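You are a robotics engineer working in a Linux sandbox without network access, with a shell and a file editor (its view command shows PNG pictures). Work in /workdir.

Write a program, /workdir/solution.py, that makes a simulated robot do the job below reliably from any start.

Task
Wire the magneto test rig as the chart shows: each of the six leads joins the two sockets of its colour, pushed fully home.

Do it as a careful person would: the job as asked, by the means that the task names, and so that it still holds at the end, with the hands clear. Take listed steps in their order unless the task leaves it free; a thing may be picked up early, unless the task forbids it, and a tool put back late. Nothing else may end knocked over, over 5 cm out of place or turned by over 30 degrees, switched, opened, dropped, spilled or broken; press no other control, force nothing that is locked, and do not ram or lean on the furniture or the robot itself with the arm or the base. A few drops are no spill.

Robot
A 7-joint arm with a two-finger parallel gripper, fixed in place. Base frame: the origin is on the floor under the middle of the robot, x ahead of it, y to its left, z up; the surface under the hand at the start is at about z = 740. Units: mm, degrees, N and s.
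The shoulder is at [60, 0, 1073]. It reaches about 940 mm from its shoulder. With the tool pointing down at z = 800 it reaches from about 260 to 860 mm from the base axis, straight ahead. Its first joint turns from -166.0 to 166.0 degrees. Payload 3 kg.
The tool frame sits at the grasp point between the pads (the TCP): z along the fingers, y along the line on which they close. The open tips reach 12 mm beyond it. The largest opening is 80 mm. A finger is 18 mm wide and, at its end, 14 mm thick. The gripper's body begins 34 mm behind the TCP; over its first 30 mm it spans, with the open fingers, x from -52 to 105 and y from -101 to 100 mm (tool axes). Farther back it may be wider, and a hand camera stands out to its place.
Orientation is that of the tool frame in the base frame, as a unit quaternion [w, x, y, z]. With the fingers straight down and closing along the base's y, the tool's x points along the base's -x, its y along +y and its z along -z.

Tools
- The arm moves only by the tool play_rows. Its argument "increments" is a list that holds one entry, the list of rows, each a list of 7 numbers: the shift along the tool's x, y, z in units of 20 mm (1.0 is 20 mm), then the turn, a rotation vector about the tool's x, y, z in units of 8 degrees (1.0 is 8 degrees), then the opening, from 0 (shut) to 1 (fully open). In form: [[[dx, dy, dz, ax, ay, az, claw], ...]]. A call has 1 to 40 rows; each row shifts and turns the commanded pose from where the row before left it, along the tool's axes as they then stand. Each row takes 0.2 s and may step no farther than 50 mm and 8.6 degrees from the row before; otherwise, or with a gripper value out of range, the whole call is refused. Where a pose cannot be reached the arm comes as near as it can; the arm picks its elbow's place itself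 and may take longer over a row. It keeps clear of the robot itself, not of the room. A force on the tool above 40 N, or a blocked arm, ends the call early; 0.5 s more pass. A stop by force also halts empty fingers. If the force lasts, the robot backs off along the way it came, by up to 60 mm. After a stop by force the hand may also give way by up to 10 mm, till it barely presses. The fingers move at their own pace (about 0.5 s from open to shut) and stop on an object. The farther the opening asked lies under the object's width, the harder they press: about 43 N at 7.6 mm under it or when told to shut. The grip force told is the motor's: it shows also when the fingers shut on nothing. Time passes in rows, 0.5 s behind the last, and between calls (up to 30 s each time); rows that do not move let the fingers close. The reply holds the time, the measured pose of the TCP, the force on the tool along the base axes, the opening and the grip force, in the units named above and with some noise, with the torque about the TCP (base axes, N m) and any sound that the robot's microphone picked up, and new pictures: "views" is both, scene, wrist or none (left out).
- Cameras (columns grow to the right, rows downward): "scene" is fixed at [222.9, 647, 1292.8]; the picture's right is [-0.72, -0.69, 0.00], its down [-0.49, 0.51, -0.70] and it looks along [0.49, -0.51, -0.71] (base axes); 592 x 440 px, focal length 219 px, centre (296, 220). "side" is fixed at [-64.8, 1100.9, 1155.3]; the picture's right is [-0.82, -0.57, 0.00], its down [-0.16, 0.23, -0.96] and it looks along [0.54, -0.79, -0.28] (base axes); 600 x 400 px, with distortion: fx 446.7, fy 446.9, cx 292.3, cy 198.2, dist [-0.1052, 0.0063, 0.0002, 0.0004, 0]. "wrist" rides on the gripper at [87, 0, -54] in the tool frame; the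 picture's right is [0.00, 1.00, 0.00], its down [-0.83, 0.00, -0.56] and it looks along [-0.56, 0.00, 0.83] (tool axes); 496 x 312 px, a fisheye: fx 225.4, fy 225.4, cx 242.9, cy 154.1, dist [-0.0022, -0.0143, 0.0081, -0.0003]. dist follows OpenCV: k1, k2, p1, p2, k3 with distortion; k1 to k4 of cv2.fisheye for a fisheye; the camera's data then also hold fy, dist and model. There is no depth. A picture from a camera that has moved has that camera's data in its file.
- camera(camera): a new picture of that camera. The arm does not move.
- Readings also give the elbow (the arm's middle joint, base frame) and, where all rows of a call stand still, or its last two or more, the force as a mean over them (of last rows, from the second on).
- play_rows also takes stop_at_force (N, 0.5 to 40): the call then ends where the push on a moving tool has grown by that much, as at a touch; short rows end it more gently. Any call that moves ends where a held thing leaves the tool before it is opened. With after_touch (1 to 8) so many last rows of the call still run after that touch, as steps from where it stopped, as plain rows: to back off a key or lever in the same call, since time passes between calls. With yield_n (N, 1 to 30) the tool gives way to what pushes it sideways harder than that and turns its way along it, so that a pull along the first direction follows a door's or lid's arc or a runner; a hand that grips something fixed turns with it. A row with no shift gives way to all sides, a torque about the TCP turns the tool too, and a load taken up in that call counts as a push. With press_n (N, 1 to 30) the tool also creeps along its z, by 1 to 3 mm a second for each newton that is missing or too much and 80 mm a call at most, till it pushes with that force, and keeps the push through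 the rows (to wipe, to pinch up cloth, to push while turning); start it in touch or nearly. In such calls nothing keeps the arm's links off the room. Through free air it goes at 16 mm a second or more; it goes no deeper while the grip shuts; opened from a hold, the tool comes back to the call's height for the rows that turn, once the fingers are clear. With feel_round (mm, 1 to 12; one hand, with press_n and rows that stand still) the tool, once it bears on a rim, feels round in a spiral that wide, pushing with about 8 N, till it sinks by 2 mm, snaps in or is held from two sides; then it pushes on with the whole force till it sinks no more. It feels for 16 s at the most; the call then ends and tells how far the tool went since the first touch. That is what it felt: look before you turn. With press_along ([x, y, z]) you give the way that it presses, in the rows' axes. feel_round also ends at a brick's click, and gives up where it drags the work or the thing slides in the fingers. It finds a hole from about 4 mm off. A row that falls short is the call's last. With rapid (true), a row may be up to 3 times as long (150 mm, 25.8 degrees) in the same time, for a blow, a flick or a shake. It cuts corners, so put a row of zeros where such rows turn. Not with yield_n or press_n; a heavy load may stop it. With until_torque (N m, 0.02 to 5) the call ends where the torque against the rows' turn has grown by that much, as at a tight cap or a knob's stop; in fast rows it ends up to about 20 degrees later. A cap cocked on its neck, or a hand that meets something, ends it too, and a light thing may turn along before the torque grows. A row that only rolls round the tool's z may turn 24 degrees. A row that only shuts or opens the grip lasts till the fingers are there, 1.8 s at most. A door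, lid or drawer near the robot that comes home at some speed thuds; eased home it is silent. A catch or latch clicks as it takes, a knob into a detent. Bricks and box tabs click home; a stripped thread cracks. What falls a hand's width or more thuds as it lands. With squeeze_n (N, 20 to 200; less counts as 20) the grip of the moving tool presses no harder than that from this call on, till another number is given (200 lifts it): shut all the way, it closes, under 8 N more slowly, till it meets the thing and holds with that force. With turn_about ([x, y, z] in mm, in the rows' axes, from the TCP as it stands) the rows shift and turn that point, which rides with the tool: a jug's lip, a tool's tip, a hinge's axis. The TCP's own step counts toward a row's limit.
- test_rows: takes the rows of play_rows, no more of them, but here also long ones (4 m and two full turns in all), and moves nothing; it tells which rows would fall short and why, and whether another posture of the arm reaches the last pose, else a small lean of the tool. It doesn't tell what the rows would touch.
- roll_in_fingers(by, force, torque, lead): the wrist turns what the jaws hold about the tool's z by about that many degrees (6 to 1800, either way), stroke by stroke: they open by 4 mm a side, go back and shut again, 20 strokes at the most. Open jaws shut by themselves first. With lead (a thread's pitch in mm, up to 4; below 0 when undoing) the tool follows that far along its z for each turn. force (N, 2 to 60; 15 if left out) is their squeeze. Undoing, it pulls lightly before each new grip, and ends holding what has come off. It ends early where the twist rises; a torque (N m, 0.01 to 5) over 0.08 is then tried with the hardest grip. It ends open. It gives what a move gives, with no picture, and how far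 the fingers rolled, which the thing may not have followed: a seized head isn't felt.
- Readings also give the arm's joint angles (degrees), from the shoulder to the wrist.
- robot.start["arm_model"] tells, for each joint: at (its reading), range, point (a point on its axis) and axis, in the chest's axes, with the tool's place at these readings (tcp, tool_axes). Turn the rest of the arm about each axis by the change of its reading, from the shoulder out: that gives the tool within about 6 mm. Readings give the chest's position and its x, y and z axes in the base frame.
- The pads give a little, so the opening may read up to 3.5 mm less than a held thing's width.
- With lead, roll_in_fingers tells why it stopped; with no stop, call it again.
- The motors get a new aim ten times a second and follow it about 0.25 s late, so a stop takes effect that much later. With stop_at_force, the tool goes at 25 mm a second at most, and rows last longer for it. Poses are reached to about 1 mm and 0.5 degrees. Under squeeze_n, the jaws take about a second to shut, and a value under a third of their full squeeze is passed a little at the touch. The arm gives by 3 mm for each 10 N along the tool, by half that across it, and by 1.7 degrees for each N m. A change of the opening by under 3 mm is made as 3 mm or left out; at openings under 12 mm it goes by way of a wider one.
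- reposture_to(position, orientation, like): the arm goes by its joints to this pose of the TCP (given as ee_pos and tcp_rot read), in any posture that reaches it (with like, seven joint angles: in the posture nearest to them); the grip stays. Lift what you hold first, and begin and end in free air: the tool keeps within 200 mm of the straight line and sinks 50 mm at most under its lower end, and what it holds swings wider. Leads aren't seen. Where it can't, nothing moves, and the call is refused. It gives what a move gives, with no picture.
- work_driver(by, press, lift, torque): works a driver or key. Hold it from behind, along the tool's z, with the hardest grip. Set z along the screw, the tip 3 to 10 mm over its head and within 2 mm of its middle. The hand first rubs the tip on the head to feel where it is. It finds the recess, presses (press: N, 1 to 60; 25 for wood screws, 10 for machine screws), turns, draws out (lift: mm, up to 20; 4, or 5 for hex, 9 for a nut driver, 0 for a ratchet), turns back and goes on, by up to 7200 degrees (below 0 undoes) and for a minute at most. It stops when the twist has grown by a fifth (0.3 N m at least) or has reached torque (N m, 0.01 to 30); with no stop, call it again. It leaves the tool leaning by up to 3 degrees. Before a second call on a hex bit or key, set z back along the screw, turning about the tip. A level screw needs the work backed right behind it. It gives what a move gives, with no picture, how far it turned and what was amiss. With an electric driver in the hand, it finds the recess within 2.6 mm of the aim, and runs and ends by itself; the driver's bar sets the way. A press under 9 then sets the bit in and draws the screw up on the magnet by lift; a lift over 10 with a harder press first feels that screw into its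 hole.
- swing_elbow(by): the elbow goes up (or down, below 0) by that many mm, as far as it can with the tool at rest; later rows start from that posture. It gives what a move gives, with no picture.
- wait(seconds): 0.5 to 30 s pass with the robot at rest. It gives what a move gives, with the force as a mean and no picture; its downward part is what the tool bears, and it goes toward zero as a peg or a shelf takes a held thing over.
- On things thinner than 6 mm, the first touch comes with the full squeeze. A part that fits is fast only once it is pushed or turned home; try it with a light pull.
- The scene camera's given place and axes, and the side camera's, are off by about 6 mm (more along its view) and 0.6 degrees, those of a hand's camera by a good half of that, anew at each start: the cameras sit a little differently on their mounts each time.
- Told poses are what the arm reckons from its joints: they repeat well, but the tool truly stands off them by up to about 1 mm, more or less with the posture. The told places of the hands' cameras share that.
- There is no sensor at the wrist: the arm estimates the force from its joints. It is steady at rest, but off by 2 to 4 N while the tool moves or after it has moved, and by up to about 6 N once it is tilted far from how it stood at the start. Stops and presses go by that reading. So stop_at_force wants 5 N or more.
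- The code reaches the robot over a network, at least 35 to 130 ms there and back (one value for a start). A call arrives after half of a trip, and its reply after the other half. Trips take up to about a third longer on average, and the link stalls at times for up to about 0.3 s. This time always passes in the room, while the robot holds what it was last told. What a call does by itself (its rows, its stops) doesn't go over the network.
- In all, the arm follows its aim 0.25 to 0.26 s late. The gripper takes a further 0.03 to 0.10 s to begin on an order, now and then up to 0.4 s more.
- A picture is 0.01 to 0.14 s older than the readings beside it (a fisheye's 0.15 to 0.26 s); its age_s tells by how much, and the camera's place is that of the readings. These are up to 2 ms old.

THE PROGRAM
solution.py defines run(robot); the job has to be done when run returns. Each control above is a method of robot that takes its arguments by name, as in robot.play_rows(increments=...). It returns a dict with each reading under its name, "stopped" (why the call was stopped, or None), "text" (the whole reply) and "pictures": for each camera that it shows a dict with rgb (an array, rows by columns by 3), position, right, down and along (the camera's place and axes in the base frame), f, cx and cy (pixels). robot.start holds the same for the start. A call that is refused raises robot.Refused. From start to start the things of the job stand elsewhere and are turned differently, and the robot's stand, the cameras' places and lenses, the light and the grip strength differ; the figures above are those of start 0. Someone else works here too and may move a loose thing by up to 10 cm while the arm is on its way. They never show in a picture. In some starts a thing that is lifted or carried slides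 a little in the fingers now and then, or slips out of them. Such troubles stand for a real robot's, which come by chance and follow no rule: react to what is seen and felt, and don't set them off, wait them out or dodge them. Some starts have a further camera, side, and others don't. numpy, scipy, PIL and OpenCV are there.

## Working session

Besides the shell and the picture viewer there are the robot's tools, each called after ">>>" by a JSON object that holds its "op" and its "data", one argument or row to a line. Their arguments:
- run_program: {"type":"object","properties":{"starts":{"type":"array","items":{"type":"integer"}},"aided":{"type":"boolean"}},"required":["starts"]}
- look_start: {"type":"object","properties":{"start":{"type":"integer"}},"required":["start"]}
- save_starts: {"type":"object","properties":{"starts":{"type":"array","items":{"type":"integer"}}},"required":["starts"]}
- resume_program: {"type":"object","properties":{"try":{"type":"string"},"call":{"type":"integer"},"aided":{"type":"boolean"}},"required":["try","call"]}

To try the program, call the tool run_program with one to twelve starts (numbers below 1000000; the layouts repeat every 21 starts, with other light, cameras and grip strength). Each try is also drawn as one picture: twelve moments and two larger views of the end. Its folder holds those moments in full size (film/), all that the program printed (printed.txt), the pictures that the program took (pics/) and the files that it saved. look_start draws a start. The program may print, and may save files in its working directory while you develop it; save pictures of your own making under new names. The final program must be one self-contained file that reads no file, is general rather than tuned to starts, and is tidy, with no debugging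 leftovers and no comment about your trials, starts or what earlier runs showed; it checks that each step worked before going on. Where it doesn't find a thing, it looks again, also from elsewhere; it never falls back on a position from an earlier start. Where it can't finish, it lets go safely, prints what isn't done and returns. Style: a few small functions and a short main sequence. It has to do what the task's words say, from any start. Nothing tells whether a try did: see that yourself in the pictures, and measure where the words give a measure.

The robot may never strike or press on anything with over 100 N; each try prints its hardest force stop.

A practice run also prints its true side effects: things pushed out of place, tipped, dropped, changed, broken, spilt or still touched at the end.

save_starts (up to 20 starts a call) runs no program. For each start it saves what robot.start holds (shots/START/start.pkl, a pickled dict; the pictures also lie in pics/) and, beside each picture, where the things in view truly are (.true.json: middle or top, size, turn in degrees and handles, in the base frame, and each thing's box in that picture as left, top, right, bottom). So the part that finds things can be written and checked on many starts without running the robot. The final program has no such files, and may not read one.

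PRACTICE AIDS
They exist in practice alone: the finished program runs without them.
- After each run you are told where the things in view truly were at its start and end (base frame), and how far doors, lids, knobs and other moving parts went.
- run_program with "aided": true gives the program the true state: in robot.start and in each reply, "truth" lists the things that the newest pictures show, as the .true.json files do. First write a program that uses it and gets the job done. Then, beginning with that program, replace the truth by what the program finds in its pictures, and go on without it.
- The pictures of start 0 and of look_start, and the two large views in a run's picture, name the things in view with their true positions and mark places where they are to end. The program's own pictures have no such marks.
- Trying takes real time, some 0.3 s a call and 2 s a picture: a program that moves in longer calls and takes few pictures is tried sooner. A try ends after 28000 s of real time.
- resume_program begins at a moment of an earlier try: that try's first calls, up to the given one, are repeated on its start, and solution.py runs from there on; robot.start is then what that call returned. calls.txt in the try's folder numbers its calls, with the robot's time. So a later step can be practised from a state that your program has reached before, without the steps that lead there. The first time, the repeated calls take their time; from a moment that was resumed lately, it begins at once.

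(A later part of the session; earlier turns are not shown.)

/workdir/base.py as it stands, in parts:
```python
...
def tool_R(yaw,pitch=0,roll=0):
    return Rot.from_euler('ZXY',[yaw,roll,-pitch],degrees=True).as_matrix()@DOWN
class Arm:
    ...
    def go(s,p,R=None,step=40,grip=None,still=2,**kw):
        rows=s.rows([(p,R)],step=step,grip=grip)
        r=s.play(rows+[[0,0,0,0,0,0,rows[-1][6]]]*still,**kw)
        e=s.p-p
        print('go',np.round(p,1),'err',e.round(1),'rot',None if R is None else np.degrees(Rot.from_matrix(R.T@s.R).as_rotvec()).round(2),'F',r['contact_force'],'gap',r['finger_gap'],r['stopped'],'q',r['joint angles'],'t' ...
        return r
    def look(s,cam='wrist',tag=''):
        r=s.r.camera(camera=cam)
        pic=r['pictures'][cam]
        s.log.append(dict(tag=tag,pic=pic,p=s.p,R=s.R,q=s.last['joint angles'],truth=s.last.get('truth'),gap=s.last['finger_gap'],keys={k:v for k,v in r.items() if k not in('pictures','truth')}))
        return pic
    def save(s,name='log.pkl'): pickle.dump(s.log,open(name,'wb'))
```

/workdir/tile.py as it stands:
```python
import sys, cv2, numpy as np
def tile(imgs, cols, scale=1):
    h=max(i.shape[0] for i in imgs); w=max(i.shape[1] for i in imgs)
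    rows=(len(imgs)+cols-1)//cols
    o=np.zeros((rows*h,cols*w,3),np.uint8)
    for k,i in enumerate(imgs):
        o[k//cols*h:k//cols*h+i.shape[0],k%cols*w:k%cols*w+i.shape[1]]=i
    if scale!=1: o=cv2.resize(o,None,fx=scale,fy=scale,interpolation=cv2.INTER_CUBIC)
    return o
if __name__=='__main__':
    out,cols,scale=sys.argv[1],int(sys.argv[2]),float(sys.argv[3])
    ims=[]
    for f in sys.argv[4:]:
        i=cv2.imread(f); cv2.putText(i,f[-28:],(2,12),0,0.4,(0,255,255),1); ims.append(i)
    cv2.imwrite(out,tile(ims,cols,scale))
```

View /workdir/v/a.png

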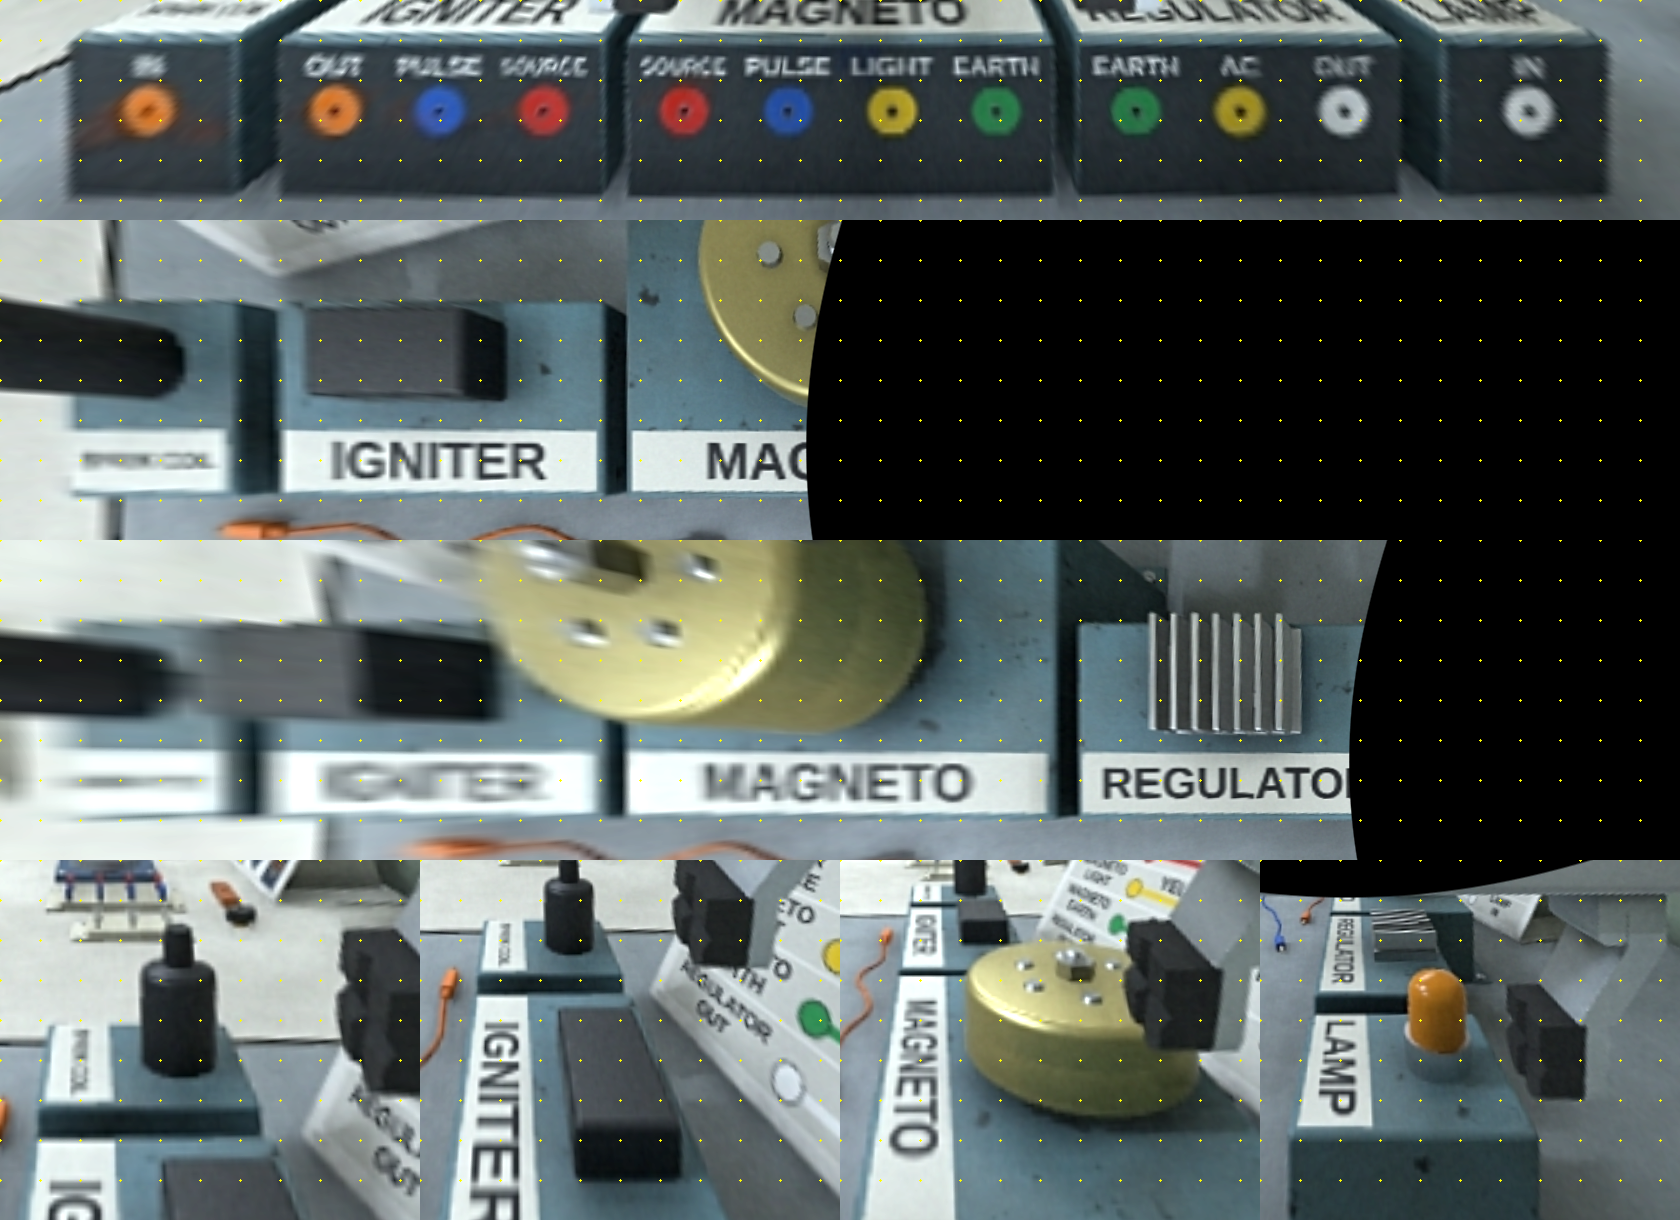

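```bash
cd /workdir; cat base.py > solution.py; cat >> solution.py <<'E'
def run(robot):
    a=Arm(robot)
    a.go(np.array([460,0,900.]),tool_R(0))
    for pitch in (-20,0,10,20,28):
        for h in (755,795):
            way=[((560,0,h),tool_R(0,pitch))]
            r0=a.rows(way,step=200,turn=30)
            rows=a.rows(way+[((200,0,h),None)],step=200,turn=30)[:len(r0)]
            R=tool_R(0,pitch); rows+= [[*map(float,R.T@np.array([-15,0,0])/20),0,0,0,1.]]*26
            t=robot.test_rows(increments=[rows])['text']
            import re
            m=re.search(r'\(row (\d+): ([^;]*)',t)
            print(pitch,h,(500-15*(int(m[1])-len(r0)),m[2]) if m else t)
    # rake the orange lead: plug at (524,412) pointing -y
    R=tool_R(0,25); edge=R@np.array([9,0,12.])
    def at(x,y,h): return np.array([x,y,740+h])-edge
    a.go(np.array([470,440,860.]),tool_R(0,0)); a.look()
    a.go(at(536,452,40),R,grip=0); a.look()
    a.go(at(536,452,2),R,step=5,stop_at_force=8); a.look('side')
    a.go(at(470,452,2),R,step=8); a.look('side'); a.look()
    a.go(at(470,452,40),R)
    a.go(np.array([470,440,860.]),tool_R(0,0),grip=1); a.look()
    # press and drag the blue plug at (503,308)
    a.go(at(501,314,40),R,grip=0); a.look()
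    a.go(at(501,314,8),R,step=2,stop_at_force=5)
    p=a.p
    a.go(p-(60,0,1.5),R,step=8)
    a.go(at(440,314,40),R)
    a.go(np.array([470,340,860.]),tool_R(0,0),grip=1); a.look()
    a.save()
E
```

```text
(no output)
```

>>> {"op": "run_program", "data": {
  "starts": [0]
}}

```text
start 0: the program ran to its end; ended at 27 s after 30 calls; force stops 0; side effects: none; picture: runs/008_start0/film.png
truly, at the start (base frame, mm): orange lead middle [533.0, 577.0, 742.0]; orange plug middle [541.0, 742.0, 746.0], turned 20.0 degrees; orange plug middle [524.0, 412.0, 746.0], turned 32.0 degrees; blue lead middle [457.0, 466.0, 742.0]; blue plug middle [411.0, 625.0, 746.0], turned 179.0 degrees; blue plug middle [503.0, 308.0, 746.0], turned -179.0 degrees; red lead middle [331.0, 422.0, 742.0]; red plug middle [366.0, 583.0, 746.0], turned 6.0 degrees; red plug middle [296.0, 261.0, 746.0], turned 13.0 degrees; yellow lead middle [366.0, 28.0, 742.0]; yellow plug middle [346.0, 192.0, 746.0], turned 172.0 degrees; yellow plug middle [386.0, -136.0, 746.0], turned 173.0 degrees; green lead middle [391.0, 205.0, 744.0]; green plug middle [379.0, 369.0, 746.0], turned -166.0 degrees; green plug middle [422.0, 44.0, 746.0], turned -76.0 degrees; white lead middle [416.0, 122.0, 744.0]
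truly, at the end (base frame, mm): orange lead middle [498.0, 575.0, 742.0]; orange plug middle [541.0, 734.0, 746.0], turned 73.0 degrees; orange plug middle [467.0, 413.0, 746.0], turned -158.0 degrees; blue lead middle [443.0, 463.0, 742.0]; blue plug middle [411.0, 625.0, 746.0], turned 99.0 degrees; blue plug middle [499.0, 307.0, 746.0], turned 161.0 degrees; red lead middle [331.0, 422.0, 742.0]; red plug middle [366.0, 583.0, 746.0], turned 6.0 degrees; red plug middle [296.0, 261.0, 746.0], turned 13.0 degrees; yellow lead middle [366.0, 28.0, 742.0]; yellow plug middle [346.0, 192.0, 746.0], turned 172.0 degrees; yellow plug middle [386.0, -136.0, 746.0], turned 173.0 degrees; green lead middle [391.0, 205.0, 744.0]; green plug middle [379.0, 369.0, 746.0], turned -166.0 degrees; green plug middle [422.0, 44.0, 746.0], turned -76.0 degrees; white lead middle [416.0, 122.0, 744.0]
0. 900.] err [-0.1  0.7  0. ] rot [0. 0. 0.] F [0.6, 1.4, 0.2] gap 80.0 None q [2.1, -6.5, -2.1, 156.1, -0.5, 30.4, 0.5] t 2.2
-20 755 (155, "the arm would meet the robot's body")
-20 795 (170, 'joint 4 at its end (1 is at the shoulder)')
0 755 (200, 'joint 4, 6 at its end (1 is at the shoulder)')
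0 795 (215, 'joint 4 at its end (1 is at the shoulder)')
10 755 (215, "the arm would meet the robot's body")
10 795 (200, "the arm would meet the robot's body")
20 755 (215, "the arm would meet the robot's body")
20 795 (245, "the arm would meet the robot's body")
28 755 (215, 'joint 4, 5 at its end (1 is at the shoulder)')
28 795 (260, "the arm would meet the robot's body")
go [470. 440. 860.] err [ 0.2 -0.3  0.1] rot [0. 0. 0.] F [-0.7, 0.6, -2.2] gap 80.0 None q [32.1, 27.1, 15.1, 116.0, -11.0, 38.4, 54.4] t 5.9
go [539.1 452.  794.7] err [-0.1 -0.2  0.1] rot [-0.05  0.18 -0.22] F [0.9, -1.6, 1.4] gap 0.0 None q [52.8, 39.4, -10.5, 110.6, -40.8, 16.7, 83.4] t 7.7
go [539.1 452.  756.7] err [ 0.1 -0.3  0.1] rot [-0.06  0.04  0.25] F [-1.8, -0.9, 0.1] gap 0.0 None q [54.6, 44.8, -12.7, 108.2, -41.9, 13.5, 86.8] t 10.3
go [473.1 452.  756.7] err [-0.7  0.3  0.5] rot [ 0.25 -0.29  0.06] F [0.4, -0.9, -0.4] gap 0.0 None q [64.9, 40.9, -18.4, 117.0, -45.6, 11.3, 96.5] t 13.2
go [473.1 452.  794.7] err [ 0.1 -0.9 -0.2] rot [-0.27  0.04 -0.17] F [0.2, -1.7, 0.1] gap 0.0 None q [63.0, 35.0, -16.4, 119.7, -44.2, 13.9, 92.5] t 14.4
go [470. 440. 860.] err [0.2 0.6 0.4] rot [0.11 0.   0.34] F [2.5, 0.7, -1.2] gap 80.0 None q [34.5, 26.9, 12.7, 115.8, -9.4, 38.4, 53.7] t 16.1
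go [504.1 314.  794.7] err [ 0.2 -0.1 -0.8] rot [-0.14  0.04 -0.09] F [-1.2, -0.4, -1.2] gap 0.0 None q [61.2, 31.2, -30.1, 132.2, -58.6, -0.4, 96.1] t 17.9
go [504.1 314.  762.7] err [0.4 0.5 4.1] rot [-0.02  0.04 -0.11] F [0.5, -1.2, 1.1] gap 0.0 stopped in row 16: the force on the tool changed by as much as was asked; the commanded pose now lies on the row's line, as far along as the tool got q [65.6, 37.6, -34.2, 130.8, -54.9, -5.2, 96.2] t 21.7
go [444.5 314.5 765.3] err [ 0.3 -0.1 -0.2] rot [-0.14  0.04 -0.09] F [0.8, -0.4, -0.3] gap 0.0 None q [82.7, 38.9, -45.6, 139.1, -52.8, -10.5, 102.0] t 24.3
go [443.1 314.  794.7] err [-0.2 -0.5 -0.2] rot [0.19 0.04 0.31] F [-0.5, 0.9, -1.1] gap 0.0 None q [81.9, 31.3, -45.0, 141.4, -53.9, -5.2, 99.7] t 25.4
go [470. 340. 860.] err [0.1 0.7 0.2] rot [ 0.11 -0.23 -0.11] F [-2.1, -0.5, -0.6] gap 80.0 None q [31.9, 17.5, 7.6, 130.9, -4.7, 31.7, 43.0] t 27.2
```

```bash
cd /workdir; d=$(ls -d runs/* | tail -1); cut -c1-170 $d/printed.txt; python3 tile.py v/a.png 4 1 $(ls $d/pics/*.png | tail -8)
```

```text
go [460.   0. 900.] err [-0.1  0.7  0. ] rot [0. 0. 0.] F [0.6, 1.4, 0.2] gap 80.0 None q [2.1, -6.5, -2.1, 156.1, -0.5, 30.4, 0.5] t 2.2
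-20 755 (155, "the arm would meet the robot's body")
-20 795 (170, 'joint 4 at its end (1 is at the shoulder)')
0 755 (200, 'joint 4, 6 at its end (1 is at the shoulder)')
0 795 (215, 'joint 4 at its end (1 is at the shoulder)')
10 755 (215, "the arm would meet the robot's body")
10 795 (200, "the arm would meet the robot's body")
20 755 (215, "the arm would meet the robot's body")
20 795 (245, "the arm would meet the robot's body")
28 755 (215, 'joint 4, 5 at its end (1 is at the shoulder)')
28 795 (260, "the arm would meet the robot's body")
go [470. 440. 860.] err [ 0.2 -0.3  0.1] rot [0. 0. 0.] F [-0.7, 0.6, -2.2] gap 80.0 None q [32.1, 27.1, 15.1, 116.0, -11.0, 38.4, 54.4] t 5.9
go [539.1 452.  794.7] err [-0.1 -0.2  0.1] rot [-0.05  0.18 -0.22] F [0.9, -1.6, 1.4] gap 0.0 None q [52.8, 39.4, -10.5, 110.6, -40.8, 16.7, 83.4] t 7.7
go [539.1 452.  756.7] err [ 0.1 -0.3  0.1] rot [-0.06  0.04  0.25] F [-1.8, -0.9, 0.1] gap 0.0 None q [54.6, 44.8, -12.7, 108.2, -41.9, 13.5, 86.8] t 10.3
go [473.1 452.  756.7] err [-0.7  0.3  0.5] rot [ 0.25 -0.29  0.06] F [0.4, -0.9, -0.4] gap 0.0 None q [64.9, 40.9, -18.4, 117.0, -45.6, 11.3, 96.5] t 13.2
go [473.1 452.  794.7] err [ 0.1 -0.9 -0.2] rot [-0.27  0.04 -0.17] F [0.2, -1.7, 0.1] gap 0.0 None q [63.0, 35.0, -16.4, 119.7, -44.2, 13.9, 92.5] t 14.4
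go [470. 440. 860.] err [0.2 0.6 0.4] rot [0.11 0.   0.34] F [2.5, 0.7, -1.2] gap 80.0 None q [34.5, 26.9, 12.7, 115.8, -9.4, 38.4, 53.7] t 16.1
go [504.1 314.  794.7] err [ 0.2 -0.1 -0.8] rot [-0.14  0.04 -0.09] F [-1.2, -0.4, -1.2] gap 0.0 None q [61.2, 31.2, -30.1, 132.2, -58.6, -0.4, 96.1] t 17.9
go [504.1 314.  762.7] err [0.4 0.5 4.1] rot [-0.02  0.04 -0.11] F [0.5, -1.2, 1.1] gap 0.0 stopped in row 16: the force on the tool changed by as much as was asked; the 
go [444.5 314.5 765.3] err [ 0.3 -0.1 -0.2] rot [-0.14  0.04 -0.09] F [0.8, -0.4, -0.3] gap 0.0 None q [82.7, 38.9, -45.6, 139.1, -52.8, -10.5, 102.0] t 24.3
go [443.1 314.  794.7] err [-0.2 -0.5 -0.2] rot [0.19 0.04 0.31] F [-0.5, 0.9, -1.1] gap 0.0 None q [81.9, 31.3, -45.0, 141.4, -53.9, -5.2, 99.7] t 25.4
go [470. 340. 860.] err [0.1 0.7 0.2] rot [ 0.11 -0.23 -0.11] F [-2.1, -0.5, -0.6] gap 80.0 None q [31.9, 17.5, 7.6, 130.9, -4.7, 31.7, 43.0] t 27.2
```

View /workdir/v/a.png

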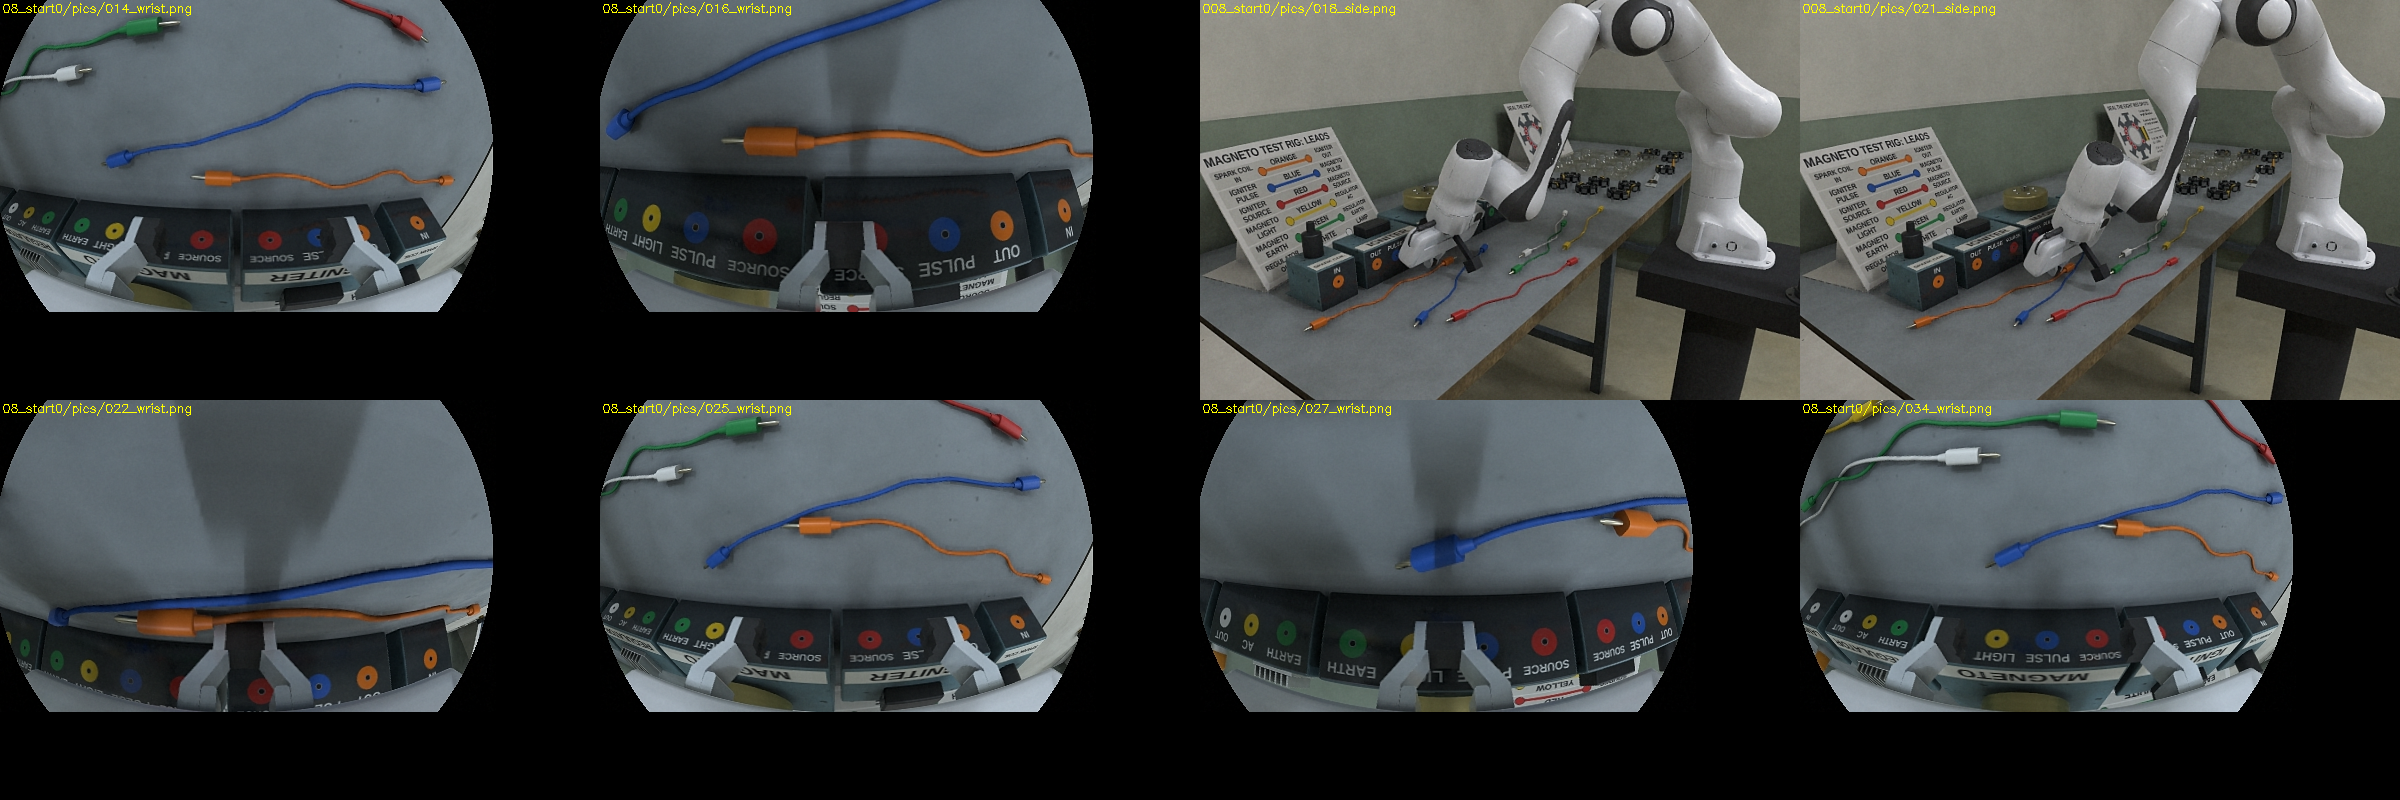

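```bash
cd /workdir; sed -n 34,39p runs/004_start0/calls.txt; cat base.py > solution.py; cat >> solution.py <<'E'
def plugs(a):
    print('   ',[(t['name'][:7],t['centre'],t.get('tilt')) for t in a.last.get('truth',[]) if 'green plug' in t['name'] or 'white' in t['name']],[t['corners'][::2] for t in a.last.get('truth',[]) if 'green lead' in t['name']])
def run(robot):
    a=Arm(robot); a.grip=0
    def P(x,y,h): return np.array([575+x,320+y,740.+h])
    for L,H in (((-190,-30),300),((-190,60),270),((-150,-200),320)):
        a.go(P(*L,H),tool_R(0),step=25,views='scene'); plugs(a); a.look('side')
        a.go(P(-60,-78,55),tool_R(0),step=20,views='scene'); plugs(a); a.look('side')
    a.go(P(-35,-78.4,53.5),tool_R(0),step=20)
    a.go(P(-10,-78.4,53.5),tool_R(0),step=1.5,stop_at_force=28); print(a.last.get('heard'))
    a.go(a.p,None,grip=.3)
    a.go(a.p+(0,0,50),None)
    a.go(P(-130,-78,170),tool_R(0,-10),grip=1); a.look(); a.look('side')
    a.save()
E
```

```text
34 34.5 s camera
35 35.7 s play_rows
36 35.7 s camera
37 37.3 s play_rows
38 37.3 s camera
39 40.7 s play_rows
```

>>> {"op": "resume_program", "data": {
  "try": "runs/004_start0",
  "call": 37,
  "aided": true
}}

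```text
start 0: the program ran to its end; ended at 71 s after 19 calls; force stops 0; side effects: none; picture: runs/009_start0/film.png
truly, at the start (base frame, mm): orange lead middle [533.0, 577.0, 742.0]; orange plug middle [541.0, 742.0, 746.0], turned 20.0 degrees; orange plug middle [524.0, 412.0, 746.0], turned 32.0 degrees; blue lead middle [457.0, 466.0, 742.0]; blue plug middle [411.0, 625.0, 746.0], turned 179.0 degrees; blue plug middle [503.0, 308.0, 746.0], turned -179.0 degrees; red lead middle [331.0, 422.0, 742.0]; red plug middle [366.0, 583.0, 746.0], turned 6.0 degrees; red plug middle [296.0, 261.0, 746.0], turned 13.0 degrees; yellow lead middle [366.0, 28.0, 742.0]; yellow plug middle [346.0, 192.0, 746.0], turned 172.0 degrees; yellow plug middle [386.0, -136.0, 746.0], turned 173.0 degrees; green lead middle [391.0, 205.0, 744.0]; green plug middle [379.0, 369.0, 746.0], turned -166.0 degrees; green plug middle [422.0, 44.0, 746.0], turned -76.0 degrees; white lead middle [416.0, 122.0, 744.0]
truly, at the end (base frame, mm): orange lead middle [533.0, 577.0, 742.0]; orange plug middle [541.0, 742.0, 746.0], turned 20.0 degrees; orange plug middle [524.0, 412.0, 746.0], turned 32.0 degrees; blue lead middle [457.0, 466.0, 742.0]; blue plug middle [411.0, 625.0, 746.0], turned 179.0 degrees; blue plug middle [503.0, 308.0, 746.0], turned -179.0 degrees; red lead middle [331.0, 422.0, 742.0]; red plug middle [366.0, 583.0, 746.0], turned 6.0 degrees; red plug middle [296.0, 261.0, 746.0], turned 13.0 degrees; yellow lead middle [365.0, 28.0, 742.0]; yellow plug middle [346.0, 192.0, 746.0], turned 118.0 degrees; yellow plug middle [386.0, -136.0, 746.0], turned 94.0 degrees; green lead middle [411.0, 220.0, 760.0]; green plug middle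 [566.0, 242.0, 785.0], turned -164.0 degrees; green plug middle [315.0, 119.0, 748.0], turned 174.0 degrees; white lead middle [341.0, 166.0, 749.0]
p', [331.0, 197.0, 760.0], 37), ('white l', [355.0, 241.0, 785.0], None)] [[[367.0, 290.0, 1033.0], [333.0, 211.0, 779.0]]]
go [515. 242. 795.] err [ 0.3 -0.2 -0.7] rot [-0.11 -0.11 -0.11] F [-1.6, -0.1, 0.9] gap 11.0 None q [3.6, 26.8, 21.5, 132.4, -23.7, 24.1, 44.7] t 44.6
    [('green p', [520.0, 242.0, 786.0], 90), ('green p', [330.0, 195.0, 748.0], 83), ('white l', [348.0, 259.0, 753.0], None)] [[[497.0, 242.0, 786.0], [327.0, 294.0, 762.0]]]
go [ 385.  380. 1010.] err [0.5 0.5 0.5] rot [-0.11 -0.11 -0.11] F [0.3, -0.4, -1.6] gap 11.0 None q [9.7, -5.0, 39.4, 132.6, 4.1, 51.1, 46.4] t 48.0
    [('green p', [390.0, 381.0, 1002.0], 90), ('green p', [332.0, 245.0, 756.0], 54), ('white l', [352.0, 296.0, 774.0], None)] [[[367.0, 381.0, 1003.0], [333.0, 263.0, 769.0]]]
go [515. 242. 795.] err [-0.7 -1.5 -0.3] rot [-0.11  0.11  0.34] F [-1.1, 0.4, 0.9] gap 11.0 None q [3.2, 26.6, 21.8, 132.7, -23.7, 24.2, 45.1] t 52.0
    [('green p', [519.0, 241.0, 787.0], 90), ('green p', [326.0, 245.0, 746.0], 89), ('white l', [349.0, 306.0, 748.0], None)] [[[496.0, 241.0, 787.0], [326.0, 268.0, 747.0]]]
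go [ 425.  120. 1060.] err [0.  1.  0.5] rot [ 0.34  0.11 -0.23] F [-0.2, -1.7, -0.9] gap 11.0 None q [-6.3, -30.5, 23.3, 148.1, 13.0, 61.2, 7.5] t 55.6
    [('green p', [430.0, 121.0, 1052.0], 90), ('green p', [336.0, 106.0, 771.0], 25), ('white l', [356.0, 145.0, 787.0], None)] [[[407.0, 121.0, 1053.0], [335.0, 116.0, 792.0]]]
go [515. 242. 795.] err [ 1.   0.3 -0.4] rot [ 0.   -0.11 -0.11] F [0.3, -0.3, 0.3] gap 11.0 None q [1.3, 27.3, 23.6, 132.1, -26.1, 24.8, 46.3] t 59.8
    [('green p', [521.0, 243.0, 787.0], 90), ('green p', [321.0, 115.0, 748.0], 90), ('white l', [324.0, 173.0, 750.0], None)] [[[498.0, 242.0, 787.0], [301.0, 201.0, 748.0]]]
go [540.  241.6 793.5] err [-0.5 -0.5  0.6] rot [ 0.   -0.11 -0.11] F [-1.0, 1.1, 0.0] gap 11.0 None q [1.1, 29.5, 23.2, 128.0, -25.6, 26.7, 44.5] t 61.2
go [565.  241.6 793.5] err [-3.9  0.3 -0.3] rot [0.23 0.23 0.34] F [-13.1, -1.2, 3.9] gap 11.0 None q [1.2, 31.9, 22.7, 123.7, -25.0, 29.1, 43.3] t 65.8
snap
go [561.1 241.9 793.2] err [0. 0. 0.] rot None F [-1.6, -0.3, 0.8] gap 24.1 None q [1.2, 31.8, 22.7, 123.7, -25.0, 29.0, 43.3] t 67.5
go [561.1 241.9 843.2] err [ 3.8 -0.6  0.3] rot None F [1.0, 0.1, -0.1] gap 24.1 None q [-1.6, 25.6, 26.4, 124.4, -20.1, 34.2, 39.7] t 68.9
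go [445. 242. 910.] err [-0.6 -0.9 -0.2] rot [-0.22 -0.24 -0.13] F [2.3, 0.8, -0.1] gap 80.0 None q [-7.6, 4.0, 38.2, 139.9, 3.8, 45.3, 27.8] t 70.6
```

```bash
cd /workdir; d=$(ls -d runs/* | tail -1); python3 - <<E
import pickle,cv2
from tile import tile
L=pickle.load(open('$d/log.pkl','rb'))
ims=[cv2.resize(l['pic']['rgb'][60:340,150:430,::-1],None,fx=1.6,fy=1.6,interpolation=cv2.INTER_CUBIC) if l['pic']['rgb'].shape[0]==400 else l['pic']['rgb'][:,24:472,::-1] for l in L]
cv2.imwrite('v/a.png',tile(ims,4))
E
```

```text
(no output)
```

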